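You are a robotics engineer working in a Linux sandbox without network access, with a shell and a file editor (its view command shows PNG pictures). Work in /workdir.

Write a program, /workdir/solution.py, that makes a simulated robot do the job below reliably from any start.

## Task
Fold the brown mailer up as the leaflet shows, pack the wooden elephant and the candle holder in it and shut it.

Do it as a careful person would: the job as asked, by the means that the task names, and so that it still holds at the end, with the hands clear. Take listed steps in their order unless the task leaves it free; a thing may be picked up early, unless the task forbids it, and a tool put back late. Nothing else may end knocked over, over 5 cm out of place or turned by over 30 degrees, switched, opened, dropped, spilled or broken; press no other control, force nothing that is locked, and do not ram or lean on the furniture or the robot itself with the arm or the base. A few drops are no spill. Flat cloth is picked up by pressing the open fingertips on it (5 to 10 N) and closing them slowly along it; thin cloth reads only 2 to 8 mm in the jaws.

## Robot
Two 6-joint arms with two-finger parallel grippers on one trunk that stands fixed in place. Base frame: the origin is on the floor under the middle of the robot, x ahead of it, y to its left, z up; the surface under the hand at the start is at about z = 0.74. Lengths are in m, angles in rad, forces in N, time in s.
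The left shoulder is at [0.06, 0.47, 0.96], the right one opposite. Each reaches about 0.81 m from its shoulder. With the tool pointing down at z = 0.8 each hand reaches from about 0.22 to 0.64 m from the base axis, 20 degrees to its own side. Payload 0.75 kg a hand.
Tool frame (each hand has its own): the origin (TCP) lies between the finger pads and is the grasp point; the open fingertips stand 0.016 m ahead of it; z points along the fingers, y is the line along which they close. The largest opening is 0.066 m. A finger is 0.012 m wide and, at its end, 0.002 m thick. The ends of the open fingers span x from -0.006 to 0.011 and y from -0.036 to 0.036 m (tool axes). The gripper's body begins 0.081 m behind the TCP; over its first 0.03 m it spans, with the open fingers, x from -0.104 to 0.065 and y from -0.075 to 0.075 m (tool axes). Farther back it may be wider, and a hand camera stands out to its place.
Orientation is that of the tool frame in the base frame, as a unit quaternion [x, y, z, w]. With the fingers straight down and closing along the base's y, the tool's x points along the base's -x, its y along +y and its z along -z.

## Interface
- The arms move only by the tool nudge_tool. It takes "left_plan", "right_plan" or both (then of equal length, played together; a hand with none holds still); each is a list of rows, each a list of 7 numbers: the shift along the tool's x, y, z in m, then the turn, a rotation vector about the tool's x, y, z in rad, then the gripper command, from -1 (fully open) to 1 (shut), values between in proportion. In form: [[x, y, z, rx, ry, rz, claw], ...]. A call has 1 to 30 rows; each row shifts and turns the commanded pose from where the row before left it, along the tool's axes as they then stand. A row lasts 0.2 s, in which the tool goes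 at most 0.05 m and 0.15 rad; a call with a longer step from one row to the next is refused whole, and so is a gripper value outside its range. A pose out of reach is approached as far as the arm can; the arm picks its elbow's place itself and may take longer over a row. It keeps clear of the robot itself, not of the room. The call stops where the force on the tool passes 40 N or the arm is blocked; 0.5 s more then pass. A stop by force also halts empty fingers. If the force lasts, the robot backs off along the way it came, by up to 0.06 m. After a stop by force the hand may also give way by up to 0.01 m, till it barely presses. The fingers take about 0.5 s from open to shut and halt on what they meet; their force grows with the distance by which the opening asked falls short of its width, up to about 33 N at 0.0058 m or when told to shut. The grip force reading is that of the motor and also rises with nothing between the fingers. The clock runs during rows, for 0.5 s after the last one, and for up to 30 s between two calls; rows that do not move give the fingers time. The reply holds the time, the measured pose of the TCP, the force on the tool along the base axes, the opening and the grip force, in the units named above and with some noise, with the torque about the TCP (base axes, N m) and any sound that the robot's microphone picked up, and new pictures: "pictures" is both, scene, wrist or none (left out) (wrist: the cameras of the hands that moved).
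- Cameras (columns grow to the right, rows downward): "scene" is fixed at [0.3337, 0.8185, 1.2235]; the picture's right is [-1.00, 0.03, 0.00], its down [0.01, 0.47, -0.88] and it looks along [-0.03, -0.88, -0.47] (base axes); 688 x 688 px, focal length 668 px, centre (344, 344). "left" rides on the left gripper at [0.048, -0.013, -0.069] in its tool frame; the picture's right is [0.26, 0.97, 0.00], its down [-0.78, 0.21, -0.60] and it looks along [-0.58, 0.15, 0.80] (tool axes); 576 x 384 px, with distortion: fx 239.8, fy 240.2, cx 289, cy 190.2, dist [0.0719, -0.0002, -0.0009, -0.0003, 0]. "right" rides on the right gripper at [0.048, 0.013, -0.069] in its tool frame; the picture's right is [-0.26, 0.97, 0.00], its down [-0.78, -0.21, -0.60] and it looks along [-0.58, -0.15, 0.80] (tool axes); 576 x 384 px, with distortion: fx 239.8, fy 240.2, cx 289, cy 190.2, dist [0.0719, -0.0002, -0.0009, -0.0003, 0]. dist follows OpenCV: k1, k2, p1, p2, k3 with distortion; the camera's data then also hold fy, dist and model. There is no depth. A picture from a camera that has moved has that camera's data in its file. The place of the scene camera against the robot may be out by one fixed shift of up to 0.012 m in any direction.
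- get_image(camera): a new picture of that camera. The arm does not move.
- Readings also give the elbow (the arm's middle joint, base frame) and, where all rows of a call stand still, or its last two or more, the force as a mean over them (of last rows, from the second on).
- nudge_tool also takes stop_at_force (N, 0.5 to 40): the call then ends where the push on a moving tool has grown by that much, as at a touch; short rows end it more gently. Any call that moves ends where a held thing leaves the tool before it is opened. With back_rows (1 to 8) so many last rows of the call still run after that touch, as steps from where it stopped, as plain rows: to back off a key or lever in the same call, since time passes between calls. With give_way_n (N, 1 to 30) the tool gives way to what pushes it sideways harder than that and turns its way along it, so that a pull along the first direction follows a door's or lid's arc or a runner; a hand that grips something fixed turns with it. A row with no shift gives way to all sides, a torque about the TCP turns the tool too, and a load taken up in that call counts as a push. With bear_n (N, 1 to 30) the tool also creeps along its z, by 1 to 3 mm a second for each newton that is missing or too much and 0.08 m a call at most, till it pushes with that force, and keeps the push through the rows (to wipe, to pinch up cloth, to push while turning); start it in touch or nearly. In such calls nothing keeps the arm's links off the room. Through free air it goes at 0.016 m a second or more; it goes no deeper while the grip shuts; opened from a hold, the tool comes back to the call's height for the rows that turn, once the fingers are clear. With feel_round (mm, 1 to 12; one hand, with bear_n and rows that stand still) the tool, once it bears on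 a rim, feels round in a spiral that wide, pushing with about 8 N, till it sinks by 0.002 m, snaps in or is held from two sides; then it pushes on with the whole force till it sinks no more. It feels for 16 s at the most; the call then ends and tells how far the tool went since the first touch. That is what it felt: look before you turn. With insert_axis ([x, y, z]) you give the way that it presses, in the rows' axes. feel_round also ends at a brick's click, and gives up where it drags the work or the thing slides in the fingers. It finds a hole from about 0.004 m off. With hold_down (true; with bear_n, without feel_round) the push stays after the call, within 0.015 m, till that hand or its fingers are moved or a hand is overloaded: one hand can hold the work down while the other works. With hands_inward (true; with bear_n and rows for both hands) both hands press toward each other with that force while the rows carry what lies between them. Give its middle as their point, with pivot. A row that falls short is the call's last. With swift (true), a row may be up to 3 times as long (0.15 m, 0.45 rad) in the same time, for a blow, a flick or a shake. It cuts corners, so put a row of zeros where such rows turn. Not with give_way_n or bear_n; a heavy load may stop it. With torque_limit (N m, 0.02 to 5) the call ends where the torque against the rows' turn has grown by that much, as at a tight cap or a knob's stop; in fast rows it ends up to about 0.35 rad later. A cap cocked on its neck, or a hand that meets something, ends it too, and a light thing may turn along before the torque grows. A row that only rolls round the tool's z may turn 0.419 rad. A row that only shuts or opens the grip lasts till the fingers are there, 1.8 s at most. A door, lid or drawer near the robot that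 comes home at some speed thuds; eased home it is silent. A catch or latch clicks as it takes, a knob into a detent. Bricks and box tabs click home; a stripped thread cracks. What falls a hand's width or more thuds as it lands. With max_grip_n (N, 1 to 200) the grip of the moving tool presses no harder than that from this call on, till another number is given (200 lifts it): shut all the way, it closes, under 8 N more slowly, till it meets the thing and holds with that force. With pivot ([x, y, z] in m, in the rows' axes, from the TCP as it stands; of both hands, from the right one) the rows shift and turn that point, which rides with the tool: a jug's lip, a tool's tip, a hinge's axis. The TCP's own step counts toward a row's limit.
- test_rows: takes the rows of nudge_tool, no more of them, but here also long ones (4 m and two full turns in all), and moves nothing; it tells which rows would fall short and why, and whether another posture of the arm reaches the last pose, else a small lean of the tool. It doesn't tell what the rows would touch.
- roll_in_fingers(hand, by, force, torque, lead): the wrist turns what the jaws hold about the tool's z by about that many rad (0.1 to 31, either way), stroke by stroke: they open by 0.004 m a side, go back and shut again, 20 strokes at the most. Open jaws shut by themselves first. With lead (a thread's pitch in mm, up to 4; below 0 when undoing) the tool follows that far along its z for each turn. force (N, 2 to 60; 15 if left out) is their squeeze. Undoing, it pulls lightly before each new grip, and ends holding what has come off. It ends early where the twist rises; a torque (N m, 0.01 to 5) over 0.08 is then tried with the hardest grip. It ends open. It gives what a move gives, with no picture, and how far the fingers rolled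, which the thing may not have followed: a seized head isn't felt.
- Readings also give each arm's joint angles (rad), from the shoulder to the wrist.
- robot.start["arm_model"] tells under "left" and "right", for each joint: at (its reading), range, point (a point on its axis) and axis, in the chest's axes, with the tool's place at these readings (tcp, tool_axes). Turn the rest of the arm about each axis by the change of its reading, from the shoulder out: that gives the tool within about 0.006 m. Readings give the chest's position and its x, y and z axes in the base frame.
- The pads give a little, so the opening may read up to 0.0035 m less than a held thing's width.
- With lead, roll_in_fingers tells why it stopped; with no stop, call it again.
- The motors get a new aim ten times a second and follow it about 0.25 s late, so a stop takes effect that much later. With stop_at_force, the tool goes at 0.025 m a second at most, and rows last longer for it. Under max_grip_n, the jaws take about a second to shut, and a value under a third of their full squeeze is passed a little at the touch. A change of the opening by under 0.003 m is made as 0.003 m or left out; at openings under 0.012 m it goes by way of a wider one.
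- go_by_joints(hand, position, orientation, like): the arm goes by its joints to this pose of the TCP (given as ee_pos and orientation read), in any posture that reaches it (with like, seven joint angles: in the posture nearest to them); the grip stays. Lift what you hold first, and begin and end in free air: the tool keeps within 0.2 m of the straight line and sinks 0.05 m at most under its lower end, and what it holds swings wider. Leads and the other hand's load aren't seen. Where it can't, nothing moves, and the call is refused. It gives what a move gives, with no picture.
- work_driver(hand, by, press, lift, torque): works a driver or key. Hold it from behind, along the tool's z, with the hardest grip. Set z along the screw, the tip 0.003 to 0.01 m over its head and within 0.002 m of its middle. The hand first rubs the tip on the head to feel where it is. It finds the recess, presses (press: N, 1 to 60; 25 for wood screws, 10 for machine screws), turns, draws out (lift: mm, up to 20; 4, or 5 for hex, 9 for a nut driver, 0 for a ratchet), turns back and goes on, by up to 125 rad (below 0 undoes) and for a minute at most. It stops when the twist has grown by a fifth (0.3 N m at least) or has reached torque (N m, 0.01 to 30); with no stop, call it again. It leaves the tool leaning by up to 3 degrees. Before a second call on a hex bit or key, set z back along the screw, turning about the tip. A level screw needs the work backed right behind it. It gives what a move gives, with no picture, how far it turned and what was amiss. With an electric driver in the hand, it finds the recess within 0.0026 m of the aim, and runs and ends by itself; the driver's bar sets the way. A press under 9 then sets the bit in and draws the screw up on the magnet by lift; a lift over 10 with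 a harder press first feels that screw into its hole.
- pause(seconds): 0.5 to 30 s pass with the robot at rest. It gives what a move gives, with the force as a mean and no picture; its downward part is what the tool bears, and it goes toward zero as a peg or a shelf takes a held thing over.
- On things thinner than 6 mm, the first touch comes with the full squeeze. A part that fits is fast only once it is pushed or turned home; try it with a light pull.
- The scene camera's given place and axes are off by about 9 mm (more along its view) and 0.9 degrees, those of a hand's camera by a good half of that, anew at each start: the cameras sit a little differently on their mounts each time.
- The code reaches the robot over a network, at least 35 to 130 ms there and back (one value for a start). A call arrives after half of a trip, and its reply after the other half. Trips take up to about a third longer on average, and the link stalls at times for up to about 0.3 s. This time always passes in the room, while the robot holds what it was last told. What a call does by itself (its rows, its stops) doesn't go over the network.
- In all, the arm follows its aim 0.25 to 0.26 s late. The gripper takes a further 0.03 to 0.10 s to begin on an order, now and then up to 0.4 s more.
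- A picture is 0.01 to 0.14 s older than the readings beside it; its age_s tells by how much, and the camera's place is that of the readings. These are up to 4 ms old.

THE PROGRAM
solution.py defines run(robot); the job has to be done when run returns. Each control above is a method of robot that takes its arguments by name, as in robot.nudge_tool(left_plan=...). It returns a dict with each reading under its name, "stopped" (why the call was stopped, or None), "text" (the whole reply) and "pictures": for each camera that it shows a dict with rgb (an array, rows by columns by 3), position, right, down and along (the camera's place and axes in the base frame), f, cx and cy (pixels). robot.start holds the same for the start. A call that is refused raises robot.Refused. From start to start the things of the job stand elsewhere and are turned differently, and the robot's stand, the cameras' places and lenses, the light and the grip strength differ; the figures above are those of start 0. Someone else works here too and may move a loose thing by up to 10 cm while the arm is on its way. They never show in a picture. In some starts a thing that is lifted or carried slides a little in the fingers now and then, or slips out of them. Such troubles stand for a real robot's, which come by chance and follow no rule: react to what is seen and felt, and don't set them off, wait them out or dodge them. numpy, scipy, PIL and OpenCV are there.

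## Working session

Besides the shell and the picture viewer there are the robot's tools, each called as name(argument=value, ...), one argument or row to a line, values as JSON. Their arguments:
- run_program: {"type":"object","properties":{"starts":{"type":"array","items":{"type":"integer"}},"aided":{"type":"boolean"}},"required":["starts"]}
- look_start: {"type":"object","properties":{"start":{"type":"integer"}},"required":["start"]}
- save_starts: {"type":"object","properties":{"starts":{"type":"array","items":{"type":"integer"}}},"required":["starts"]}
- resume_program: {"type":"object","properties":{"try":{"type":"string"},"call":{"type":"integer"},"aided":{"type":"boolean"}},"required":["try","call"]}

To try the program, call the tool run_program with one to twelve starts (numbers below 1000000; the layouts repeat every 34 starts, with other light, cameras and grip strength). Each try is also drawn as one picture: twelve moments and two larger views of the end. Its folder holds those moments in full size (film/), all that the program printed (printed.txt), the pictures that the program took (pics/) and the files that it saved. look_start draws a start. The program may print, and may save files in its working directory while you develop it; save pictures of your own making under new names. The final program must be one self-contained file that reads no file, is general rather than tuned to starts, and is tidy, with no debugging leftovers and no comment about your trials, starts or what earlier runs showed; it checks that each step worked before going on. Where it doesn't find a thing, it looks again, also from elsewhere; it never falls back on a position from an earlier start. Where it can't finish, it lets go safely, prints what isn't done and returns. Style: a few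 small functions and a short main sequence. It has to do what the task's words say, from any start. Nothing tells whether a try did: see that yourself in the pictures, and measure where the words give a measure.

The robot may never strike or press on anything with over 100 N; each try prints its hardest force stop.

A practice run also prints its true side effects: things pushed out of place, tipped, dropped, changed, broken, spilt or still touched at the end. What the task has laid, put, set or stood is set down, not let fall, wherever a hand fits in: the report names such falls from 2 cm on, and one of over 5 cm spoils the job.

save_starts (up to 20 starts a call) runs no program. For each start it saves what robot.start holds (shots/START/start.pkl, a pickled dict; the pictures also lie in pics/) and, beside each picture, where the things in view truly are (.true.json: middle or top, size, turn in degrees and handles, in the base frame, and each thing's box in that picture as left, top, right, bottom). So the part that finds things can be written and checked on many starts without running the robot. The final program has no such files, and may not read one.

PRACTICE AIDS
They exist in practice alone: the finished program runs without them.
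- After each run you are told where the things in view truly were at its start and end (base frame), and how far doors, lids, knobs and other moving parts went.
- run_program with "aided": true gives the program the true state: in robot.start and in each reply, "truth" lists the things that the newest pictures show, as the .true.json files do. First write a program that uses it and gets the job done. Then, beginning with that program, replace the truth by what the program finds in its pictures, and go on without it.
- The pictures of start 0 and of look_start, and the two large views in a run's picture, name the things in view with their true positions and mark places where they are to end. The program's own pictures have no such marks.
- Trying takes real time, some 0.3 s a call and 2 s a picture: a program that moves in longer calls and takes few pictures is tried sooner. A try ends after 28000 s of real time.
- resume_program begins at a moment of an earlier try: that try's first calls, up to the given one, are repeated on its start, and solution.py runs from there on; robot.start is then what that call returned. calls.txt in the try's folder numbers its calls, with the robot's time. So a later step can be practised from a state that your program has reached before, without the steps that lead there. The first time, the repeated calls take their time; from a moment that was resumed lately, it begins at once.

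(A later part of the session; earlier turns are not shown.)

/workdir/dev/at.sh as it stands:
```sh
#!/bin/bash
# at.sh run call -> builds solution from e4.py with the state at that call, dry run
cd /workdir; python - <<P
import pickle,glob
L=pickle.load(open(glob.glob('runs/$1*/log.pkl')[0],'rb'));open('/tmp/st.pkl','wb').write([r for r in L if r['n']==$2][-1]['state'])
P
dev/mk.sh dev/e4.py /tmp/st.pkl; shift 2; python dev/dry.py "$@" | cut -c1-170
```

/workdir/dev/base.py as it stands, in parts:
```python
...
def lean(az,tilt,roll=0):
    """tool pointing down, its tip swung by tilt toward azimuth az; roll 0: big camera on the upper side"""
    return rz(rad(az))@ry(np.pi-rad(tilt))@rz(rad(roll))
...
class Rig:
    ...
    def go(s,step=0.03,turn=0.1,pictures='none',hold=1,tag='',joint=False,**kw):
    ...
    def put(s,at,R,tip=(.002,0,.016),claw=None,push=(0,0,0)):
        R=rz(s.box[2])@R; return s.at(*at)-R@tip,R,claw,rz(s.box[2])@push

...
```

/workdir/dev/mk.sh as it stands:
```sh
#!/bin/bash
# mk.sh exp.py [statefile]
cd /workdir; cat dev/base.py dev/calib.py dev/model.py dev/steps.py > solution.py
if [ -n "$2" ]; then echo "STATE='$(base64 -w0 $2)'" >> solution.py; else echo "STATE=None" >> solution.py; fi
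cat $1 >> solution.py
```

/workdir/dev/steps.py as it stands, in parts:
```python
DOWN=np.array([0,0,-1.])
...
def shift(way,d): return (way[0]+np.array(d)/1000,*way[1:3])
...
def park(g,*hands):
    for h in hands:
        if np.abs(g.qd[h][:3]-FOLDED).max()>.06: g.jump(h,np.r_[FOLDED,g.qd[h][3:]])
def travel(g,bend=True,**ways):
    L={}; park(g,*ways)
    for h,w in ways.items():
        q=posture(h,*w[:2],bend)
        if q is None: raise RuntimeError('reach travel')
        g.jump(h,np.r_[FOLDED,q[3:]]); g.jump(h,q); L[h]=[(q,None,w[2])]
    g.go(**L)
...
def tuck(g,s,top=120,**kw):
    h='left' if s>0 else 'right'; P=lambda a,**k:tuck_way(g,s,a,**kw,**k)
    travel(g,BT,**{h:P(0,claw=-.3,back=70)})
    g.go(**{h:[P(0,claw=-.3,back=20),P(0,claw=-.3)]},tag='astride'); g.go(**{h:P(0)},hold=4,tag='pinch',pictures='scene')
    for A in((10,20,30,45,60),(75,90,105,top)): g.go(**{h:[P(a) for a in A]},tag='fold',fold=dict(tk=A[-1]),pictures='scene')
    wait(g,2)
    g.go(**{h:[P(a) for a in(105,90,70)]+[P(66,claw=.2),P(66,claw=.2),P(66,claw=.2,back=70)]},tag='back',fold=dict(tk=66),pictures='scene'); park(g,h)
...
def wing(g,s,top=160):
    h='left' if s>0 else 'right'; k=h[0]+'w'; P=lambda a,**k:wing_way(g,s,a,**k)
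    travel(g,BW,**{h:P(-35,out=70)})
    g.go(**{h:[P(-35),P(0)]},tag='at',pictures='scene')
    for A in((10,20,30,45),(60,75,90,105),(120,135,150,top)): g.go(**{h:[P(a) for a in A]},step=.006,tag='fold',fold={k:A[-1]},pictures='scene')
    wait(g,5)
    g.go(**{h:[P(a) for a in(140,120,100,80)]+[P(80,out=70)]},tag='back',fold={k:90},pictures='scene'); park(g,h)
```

```bash
cd /workdir; cat >> dev/steps.py <<'E'
def hold_tray(g,s,v,to=None):
    o='right' if s>0 else 'left'; G=lambda w=20,c=1,f=0:g.put((-59,-v*s,w),lean(90*s,8,180),claw=c,push=DOWN*f)
    travel(g,**{o:G(110,.2)})
    g.go(**{o:[G(70,.2),G(20,.2)]},tag='astride'); g.go(**{o:G()},hold=4,tag='grip')
    if to is not None: g.box=np.array(to,float)
    g.go(**{o:[G(),G(),G(f=10)]},step=.01,tag='hold',pictures='scene'); g.held=v
def let_tray(g,s):
    o='right' if s>0 else 'left'; G=lambda w=20,c=1,f=0:g.put((-59,-g.held*s,w),lean(90*s,8,180),claw=c,push=DOWN*f)
    g.go(**{o:[G(),G(20,.3),G(20,.3),G(20,.3),G(70,.3),shift(G(110,.3),(-30,0,0))]},tag='let',pictures='scene'); park(g,o)
E
for b in 1 -1; do cat > dev/e4.py <<E
BT=-1;BW=$b
def main(g):
    hold_tray(g,-1,45,(.37,0,0)); tuck(g,-1,115,up=-1); wing(g,-1); let_tray(g,-1); hold_tray(g,1,25); wing(g,1); let_tray(g,1)
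E
echo bend $b; dev/at.sh 062 290 | tail -22; done
```

```text
bend 1
calls 336
3 astride (4) l.finger/F=0@3
10 pinch (1) r.finger/tk=0@0
12 fold (11) l.rail/tk=8@10
19 at (4) r.finger/rw=0@2
22 fold (6) r.finger/lid=0@2
26 let (8) l.finger/F=0@2
29  (15) r.rail/tk=1@14
31 astride (4) r.rail/tk=0@0 r.finger/F=0@3
37 at (4) l.finger/lw=0@2
40 fold (6) l.finger/lid=0@2
44 let (8) r.finger/F=0@2
bend -1
calls 336
3 astride (4) l.finger/F=0@3
10 pinch (1) r.finger/tk=0@0
12 fold (11) l.rail/tk=8@10
19 at (4) r.finger/rw=0@2
22 fold (6) r.finger/lid=0@2
26 let (8) l.finger/F=0@2
29  (15) r.rail/tk=1@14
31 astride (4) r.rail/tk=0@0 r.finger/F=0@3
37 at (4) l.finger/lw=0@2
40 fold (6) l.finger/lid=0@2
44 let (8) r.finger/F=0@2
```

```bash
cd /workdir; ls; ls dev; wc -l dev/*.py; cat dev/e4.py; cat dev/at.sh dev/mk.sh dev/o.sh
```

```text
dev
pics
runs
shots
solution.py
start0
tab.py
at.sh
base.py
cal.pkl
calib.py
check.py
core.py
dry.py
e1.py
e2.py
e3.py
e4.py
e5.py
errfit.py
geo.py
kp.py
last.sh
lib0.py
mk.sh
model.py
mont.py
o.sh
opt.py
steps.py
templ.py
vis0.py
  193 dev/base.py
   73 dev/calib.py
   65 dev/check.py
   90 dev/core.py
   27 dev/dry.py
   12 dev/e1.py
   18 dev/e2.py
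    7 dev/e3.py
    3 dev/e4.py
   16 dev/e5.py
   31 dev/errfit.py
   30 dev/geo.py
   14 dev/kp.py
   34 dev/lib0.py
   21 dev/model.py
   11 dev/mont.py
   47 dev/opt.py
  486 dev/steps.py
   35 dev/templ.py
   83 dev/vis0.py
 1296 total
BT=-1;BW=-1
def main(g):
    hold_tray(g,-1,45,(.37,0,0)); tuck(g,-1,115,up=-1); wing(g,-1); let_tray(g,-1); hold_tray(g,1,25); wing(g,1); let_tray(g,1)
#!/bin/bash
# at.sh run call -> builds solution from e4.py with the state at that call, dry run
cd /workdir; python - <<P
import pickle,glob
L=pickle.load(open(glob.glob('runs/$1*/log.pkl')[0],'rb'));open('/tmp/st.pkl','wb').write([r for r in L if r['n']==$2][-1]['state'])
P
dev/mk.sh dev/e4.py /tmp/st.pkl; shift 2; python dev/dry.py "$@" | cut -c1-170
#!/bin/bash
# mk.sh exp.py [statefile]
cd /workdir; cat dev/base.py dev/calib.py dev/model.py dev/steps.py > solution.py
if [ -n "$2" ]; then echo "STATE='$(base64 -w0 $2)'" >> solution.py; else echo "STATE=None" >> solution.py; fi
cat $1 >> solution.py
#!/bin/bash
cd /workdir; cat $(dev/last.sh)/out.txt | sed 's/ ?[a-zA-Z,]*$//; s/ tilt 0//'
```

```bash
cd /workdir; cat dev/base.py
```

```text
import numpy as np, cv2, pickle, time, re
from scipy.spatial.transform import Rotation as Rot
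from scipy.ndimage import map_coordinates
from scipy.optimize import least_squares
np.set_printoptions(precision=4, suppress=True, linewidth=200)
HANDS=('left','right'); SIDE={'left':1,'right':-1}; OTHER={'left':'right','right':'left'}
TABLE=0.74
UP=np.array([0,0,1.])
rad=np.radians
def unit(v):
    v=np.asarray(v,float); return v/np.linalg.norm(v)
def frame(z,y):
    z=unit(z); y=np.asarray(y,float); y=unit(y-z*(y@z)); return np.column_stack([np.cross(y,z),y,z])
def rx(a): c,s=np.cos(a),np.sin(a); return np.array([[1,0,0],[0,c,-s],[0,s,c]])
def ry(a): c,s=np.cos(a),np.sin(a); return np.array([[c,0,s],[0,1,0],[-s,0,c]])
def rz(a): c,s=np.cos(a),np.sin(a); return np.array([[c,-s,0],[s,c,0],[0,0,1]])
def rotv(v): return Rot.from_rotvec(v).as_matrix()
def logr(R): return Rot.from_matrix(R).as_rotvec()
def lean(az,tilt,roll=0):
    """tool pointing down, its tip swung by tilt toward azimuth az; roll 0: big camera on the upper side"""
    return rz(rad(az))@ry(np.pi-rad(tilt))@rz(rad(roll))
UPPER,BEND,FORE,HANDL=0.30585,0.1960,0.3,0.2
LIM=np.array([[-3.054,3.054],[-1.815,1.221],[0.035,3.106],[-3.054,3.054],[-1.832,2.199],[-3.054,3.054]])
GAIN=np.array([100,265,265,40,70,25.])
def shoulder(h): return np.array([0.06,0.47*SIDE[h],0.96])
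def fk(h,q,full=False):
    s=-SIDE[h]; A=rz(s*q[0]); e=shoulder(h)+A@ry(q[1]+BEND)@UP*UPPER
    B=A@ry(q[1]+q[2]); w=e+B@UP*FORE
    C=B@rz(s*q[3]); D=C@ry(q[4]); R=D@rz(s*q[5]); p=w+R@UP*HANDL
    if full: return p,R,[shoulder(h),shoulder(h),e,e,w,w],[s*UP,A[:,1],A[:,1],s*B[:,2],C[:,1],s*R[:,2]]
    return p,R
def ik(h,p,R,near=None):
    s=-SIDE[h]; w=p-R[:,2]*HANDL-shoulder(h); d=np.linalg.norm(w)
    c=(d*d-UPPER**2-FORE**2)/(2*UPPER*FORE)
    if abs(c)>1: return None
    k=np.arccos(c); head=np.arctan2(w[1],w[0])
    q2=np.arctan2(np.hypot(w[0],w[1]),w[2])-np.arctan2(FORE*np.sin(k),UPPER+FORE*np.cos(k))-BEND; q3=k+BEND
    M=(rz(head)@ry(q2+q3)).T@R
    q5=np.arccos(np.clip(M[2,2],-1,1)); a=np.arctan2(M[1,2],M[0,2]); b=np.arctan2(M[2,1],-M[2,0])
    wrap=lambda x:(x+np.pi)%(2*np.pi)-np.pi
    Q=[np.array([s*head,q2,q3,s*a,q5,s*b]),np.array([s*head,q2,q3,wrap(s*a+np.pi),-q5,wrap(s*b+np.pi)])]
    if near is None: return Q[0]
    return min(Q,key=lambda q:np.abs(q-near).sum())
def margin(q): return -1 if q is None else min((q-LIM[:,0]).min(),(LIM[:,1]-q).min())
def jac(h,q):
    p,R,pts,ax=fk(h,q,True);return np.array([np.r_[np.cross(a,p-c),a] for a,c in zip(ax,pts)]).T
def reach(h,p,R,q,stiff=0.):
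    """joints near q for a pose; the lean gives a little where the wrist is stretched straight"""
    e=ik(h,p,R,q)
    if e is None: return None
    if abs(e[4])>.3 and abs(e[3]-q[3])<.6: return e
    q0=q; q=np.r_[e[:3],q[3],q[4],q[5]]; W=np.array([50,50,50,1,1,1.])
    for _ in range(25):
        P,Q=fk(h,q); J=jac(h,q)*W[:,None]; r=np.r_[p-P,logr(R@Q.T)]*W; A=J.T@J+np.eye(6)*1e-3; b=J.T@r
        k=max(0,.3-abs(q[4]))**2; A[3,3]+=k; b[3]+=k*(q0[3]-q[3]); d=np.linalg.solve(A,b); q=q+d*min(1,.4/np.abs(d).max())
        if np.abs(d).max()<1e-5: break
    return q
def posture(h,p,R,bend=True):
    e=ik(h,p,R,np.zeros(6))
    if e is None: return None
    a=ik(h,p,R); b=np.r_[a[:3],(a[3]+2*np.pi)%(2*np.pi)-np.pi,-a[4],(a[5]+2*np.pi)%(2*np.pi)-np.pi]
    if bend is not True: return a if bend>0 else b
    e=min((a,b),key=lambda q:abs(q[3])+.7*abs(q[5]))
    if abs(e[4])<.3: return reach(h,p,R,np.r_[e[:3],0,e[4]*np.cos(e[3]),(e[3]+e[5]+np.pi)%(2*np.pi)-np.pi])
    return e
def deadband(q):
    """command minus position of each joint while it runs down / up"""
    _,R,_,ax=fk('right',q,True); hang=np.cross(UP,R[:,2]); fore=3.7*np.sin(q[1]+q[2]); upper=5.2*np.sin(q[1]+BEND)+fore
    sag=np.array([0,3.7*upper,1.8*fore,5.5*hang@ax[3],5*hang@ax[4],0]); rub=np.array([2.8,3*abs(upper),2.4*abs(fore),3.2,3.5,3.2])
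    return (-sag-rub)/1000,(rub-sag)/1000
def truth(r): return {t['name'].replace('brown mailer ',''):t for t in r.get('truth',[])}
SHORT={'front wall':'F','back wall':'B','left front ear':'lfe','right front ear':'rfe','left back ear':'lbe','right back ear':'rbe','left outer wall':'lo','left wall top':'lt','left inner wall':'li','right outer wall':'ro','right wall top':'rt','right inner wall':'ri','lid':'lid','left lid wing':'lw','right lid wing':'rw','tuck flap':'tk'}
def tline(r):
    T=truth(r); m=T.get('brown mailer')
    return (f"{m['centre']} {m['yaw']+90:.0f} tilt {m['tilt']} " if m else '')+' '.join(f"{v}={T[k]['now']:.0f}" for k,v in SHORT.items() if k in T and abs(T[k]['now'])>0.4)+' ?'+','.join(v for k,v in SHORT.items() if k not in T)
OUT=open('out.txt','w') if 'NOOUT' not in globals() else None
def say(*a): print(*a,file=OUT,flush=True)
class Rig:
    def __init__(s,robot):
        s.robot=robot; s.r=robot.start; s.log=[]; s.bias={h:(np.zeros(3),np.eye(3)) for h in HANDS}; s.n=0; s.qd={}
        s.off={h:np.zeros(6) for h in HANDS}; s.mount={h:np.zeros(6) for h in HANDS}
        s.qc={h:s.q(h) for h in HANDS}; s.qd=dict(s.qc); s.cmd={h:s.read(h) for h in HANDS}; s.goal=dict(s.cmd); s.claw={h:-1. for h in HANDS}; s.push={h:np.zeros(3) for h in HANDS}
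    def read(s,h): return np.array(s.r[h+'_ee_pos']), Rot.from_quat(s.r[h+'_orientation']).as_matrix()
    def q(s,h): return reach(h,*s.read(h),np.delete(s.r[h+'_joint angles'],2))
    def pose(s,h): return fk(h,s.q(h)+s.off[h])
    def go(s,step=0.03,turn=0.1,pictures='none',hold=1,tag='',joint=False,**kw):
        T={h:kw.pop(h) for h in HANDS if h in kw}
        T={h:(v if isinstance(v,list) else [v]) for h,v in T.items()}
        m=max(map(len,T.values())); plans={h:[] for h in T}; s.fold=dict(getattr(s,'fold',{}),**kw.pop('fold',{}))
        qd={h:s.qd.get(h,s.q(h)+s.off[h]) for h in T}; path={h:[] for h in T}
        for k in range(m):
            W={h:list(v[min(k,len(v)-1)]) for h,v in T.items()}; n=1; q0={h:path[h][-1][0] if path[h] else qd[h] for h in T}; Q={}
            for h,w in W.items():
                w+=[None,(0,0,0)][len(w)-2:]
                if w[1] is None: Q[h]=w[0]; w[:2]=fk(h,w[0])
                elif joint:
                    Q[h]=posture(h,*w[:2],joint)
                    if Q[h] is None: raise RuntimeError(f'reach {h} {tag} {k}')
                n=max(n,int(np.ceil(np.linalg.norm(w[0]-s.goal[h][0])/step-1e-6)),int(np.ceil(np.linalg.norm(logr(s.goal[h][1].T@w[1]))/turn-1e-6)))
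                if h in Q:
                    P=[fk(h,q0[h]+(Q[h]-q0[h])*t) for t in np.linspace(0,1,11)]
                    n=max(n,int(np.ceil(10*max(max(np.linalg.norm(b[0]-a[0])/.04,np.linalg.norm(logr(a[1].T@b[1]))/.13) for a,b in zip(P,P[1:])))),int(np.ceil(np.abs(Q[h]-q0[h]).max()/.16)))
            for h,w in W.items():
                p0,R0=s.goal[h]; rv=logr(R0.T@w[1]); c0=s.claw[h]; c1=c0 if w[2] is None else w[2]; f0=s.push[h]; f1=np.array(w[3],float); q=q0[h]
                for i in range(1,n+1):
                    q=q0[h]+(Q[h]-q0[h])*i/n if h in Q else reach(h,p0+(w[0]-p0)*i/n,R0@rotv(rv*i/n),q)
                    if q is None or margin(q-s.off[h])<0.02: raise RuntimeError(f'reach {h} {tag} {k} {i} {q}')
                    path[h].append((q,c0+(c1-c0)*i/n,f0+(f1-f0)*i/n))
                s.goal[h]=(np.array(w[0],float),w[1]); s.claw[h]=c1; s.push[h]=f1
        aims={h:[] for h in T}
        for h in T:
            for q,c,f in path[h]:
                dq=q-qd[h]; lo,hi=deadband(q); o=s.qc[h]-qd[h]+s.off[h]
                o=o+np.clip(np.where(dq>0,hi,lo)-o,-8*abs(dq),8*abs(dq))
                qd[h]=q; s.qc[h]=q-s.off[h]+o; aims[h].append((*fk(h,s.qc[h]+jac(h,q)[:3].T@f/GAIN),c))
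            aims[h]+=[aims[h][-1]]*hold
        s.path=path; s.qd.update(qd)
        while len(aims[h]):
            plans={k+'_plan':s.rows(k,v[:30]) for k,v in aims.items()}
            s.r=s.robot.nudge_tool(**plans,pictures=pictures if len(aims[h])<=30 else 'none',**kw); s.n+=1; done=30
            why=s.r['stopped'] or ''
            if 'left the tool' in why:
                done=int(re.search(r'row (\d+)',why).group(1))-1; say('  slipped in row',done+1)
                for k in HANDS:
                    aims.setdefault(k,[(*fk(k,s.aim(k)),s.claw[k])]*len(aims[h])); s.rebase(k)
            elif why or 'out of reach' in s.r['text']:
                s.report(tag,T)
                for h in HANDS: s.sync(h)
                if 'stop_at_force' in kw and 'out of reach' not in s.r['text']: return s.r
                raise RuntimeError('stopped')
            aims={k:v[done:] for k,v in aims.items()}
        s.report(tag,T)
        return s.r
    def rows(s,h,aims):
        out=[]
        for p,R,c in aims:
            pc,Rc=s.cmd[h]; dp,dR=s.bias[h]; d=Rc.T@(p-dp-pc); r=logr(Rc.T@dR.T@R); f=min(1,.0495/(np.linalg.norm(d)+1e-9),.149/(np.linalg.norm(r)+1e-9)); d*=f; r*=f
            out.append([*map(float,d),*map(float,r),float(np.clip(c,-1,1))]); s.cmd[h]=(pc+Rc@d,Rc@rotv(r))
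        return out
    def jump(s,h,q,depth=0):
        q0=s.qd[h]; lo,hi=deadband(q); o=s.qc[h]-q0+s.off[h]; o=np.clip(o+8*(q-q0),lo,hi); qc=q-s.off[h]+o; p,R=fk(h,qc)
        try: s.r=s.robot.go_by_joints(hand=h,position=p.tolist(),orientation=Rot.from_matrix(R).as_quat().tolist(),like=np.insert(qc,2,0).tolist()); s.n+=1
        except s.robot.Refused as e:
            say('refused',h,q0,q,str(e)[:80]); s.n+=1
            if depth>2: raise
            s.jump(h,(q0+q)/2,depth+1); return s.jump(h,q,depth+1)
        s.cmd[h]=(p,R); s.bias[h]=np.zeros(3),np.eye(3); s.qc[h]=qc; s.qd[h]=q; s.goal[h]=fk(h,q); s.push[h]=np.zeros(3)
        s.path={h:[(q0+(q-q0)*t,s.claw[h]) for t in np.linspace(0,1,15)]}; s.report('jump' if np.abs(s.q(h)-qc).max()>.08 else '',[h])
        if s.r['stopped']: raise RuntimeError('jump stopped')
    def aim(s,h): return s.qc[h]+jac(h,s.qd[h])[:3].T@s.push[h]/GAIN
    def rebase(s,h):
        q=s.q(h); q=q+np.mean(deadband(q),0); (p,R),(P,Q)=s.read(h),fk(h,q); s.cmd[h]=p,R; s.bias[h]=P-p,Q@R.T; return q
    def sync(s,h): s.qc[h]=s.rebase(h); s.qd[h]=s.q(h)+s.off[h]; s.goal[h]=s.pose(h); s.push[h]=np.zeros(3)
    def report(s,tag,hands):
        o=f"#{s.n} {tag}"
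        for h in hands:
            p,R=s.goal[h]; q,Q=s.pose(h)
            o+=f" |{h[0]} e{((q-p)*1000).round().astype(int)} r{np.degrees(np.linalg.norm(logr(Q@R.T))):.0f}{' Q4!%.1f'%(s.q(h)[3]-s.qc[h][3]) if abs(s.q(h)[3]-s.qc[h][3])>.1 else ''} F{np.round(s.r[h+'_wrist_force']).astype(int)} w{s.r[h+'_grip_width']*1000:.0f}"
        extra=[l for l in s.r['text'].split('\n') if not l.startswith(('time','left_','right_','chest','left joints','right joints','stops so'))]
        if tag or s.r['stopped'] or extra: say(o,(s.r['stopped'] or '')[:90],*[x[:150] for x in extra if not x.startswith('stop')],'||',brief(s))
        s.log.append(dict(s.r,state=pickle.dumps({k:v for k,v in s.__dict__.items() if k not in('robot','r','log','path','report')}),n=s.n,tag=tag,qc=dict(s.qc),goal=dict(s.goal),cmd=dict(s.cmd),pictures={k:{a:b for a,b in v.items() if a!='rgb'} for k,v in s.r.get('pictures',{}).items()}))
    def mark(s,name):
        d={k:v for k,v in s.__dict__.items() if k not in('robot','r','log','path')}
        pickle.dump(d,open(f'state_{name}.pkl','wb')); say('MARK',name,'call',s.n)
    def restore(s,blob):
        import base64; s.__dict__.update(pickle.loads(base64.b64decode(blob)))
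        for h in HANDS: s.qd.setdefault(h,reach(h,*s.goal[h],s.qc[h]))
    def save(s): pickle.dump(s.log,open('log.pkl','wb'))
    def at(s,u,v,w): return np.array([s.box[0],s.box[1],TABLE])+rz(s.box[2])@[u/1000,v/1000,w/1000]
    def tool(s,u,v,w,az,tilt,roll=0,tip=(0,0,.016),claw=None): return s.put((u,v,w),lean(az,tilt,roll),tip,claw)
    def put(s,at,R,tip=(.002,0,.016),claw=None,push=(0,0,0)):
        R=rz(s.box[2])@R; return s.at(*at)-R@tip,R,claw,rz(s.box[2])@push

def run(robot):
    g=Rig(robot)
    try:
        if STATE: g.restore(STATE)
        main(g)
    except Exception as e:
        import traceback; say(repr(e),[f.name+str(f.lineno) for f in traceback.extract_tb(e.__traceback__)])
    g.save()
def wait(g,t,tag=None): g.r=g.robot.pause(seconds=t);g.n+=1;g.report(tag or f'wait {t}',[])
def ang(g,k):
    T=truth(g.r); n=[a for a,b in SHORT.items() if b==k][0]; return T[n]['now'] if n in T else np.nan
def err(g,h): return (rz(-g.box[2])@(g.pose(h)[0]-g.goal[h][0])*1000)
def relocate(g,shift=(.0074,.0002,-.002)):
    m=truth(g.r).get('brown mailer')
    if m: g.box=np.array([*m['centre'][:2],rad(m['yaw']+90)])+shift
def brief(s):
    t=tline(s.r).split(' ?')[0].replace(' tilt 0','').split(); seen=getattr(s,'seen',{}); k=[i for i,x in enumerate(t) if '=' in x]; k=k[0] if k else len(t)
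    head=' '.join(t[:k]); now=dict(x.split('=') for x in t[k:]); T=truth(s.r); now.update({v:'0' for n,v in SHORT.items() if n in T and v not in now})
    o=([head] if head!=seen.get('head') else [])+[f'{a}={b}' for a,b in now.items() if abs(int(b)-int(seen.get(a,0)))>1]
    s.seen=dict(seen,head=head,**{a:b for a,b in now.items() if abs(int(b)-int(seen.get(a,0)))>1}); return ' '.join(o)
```

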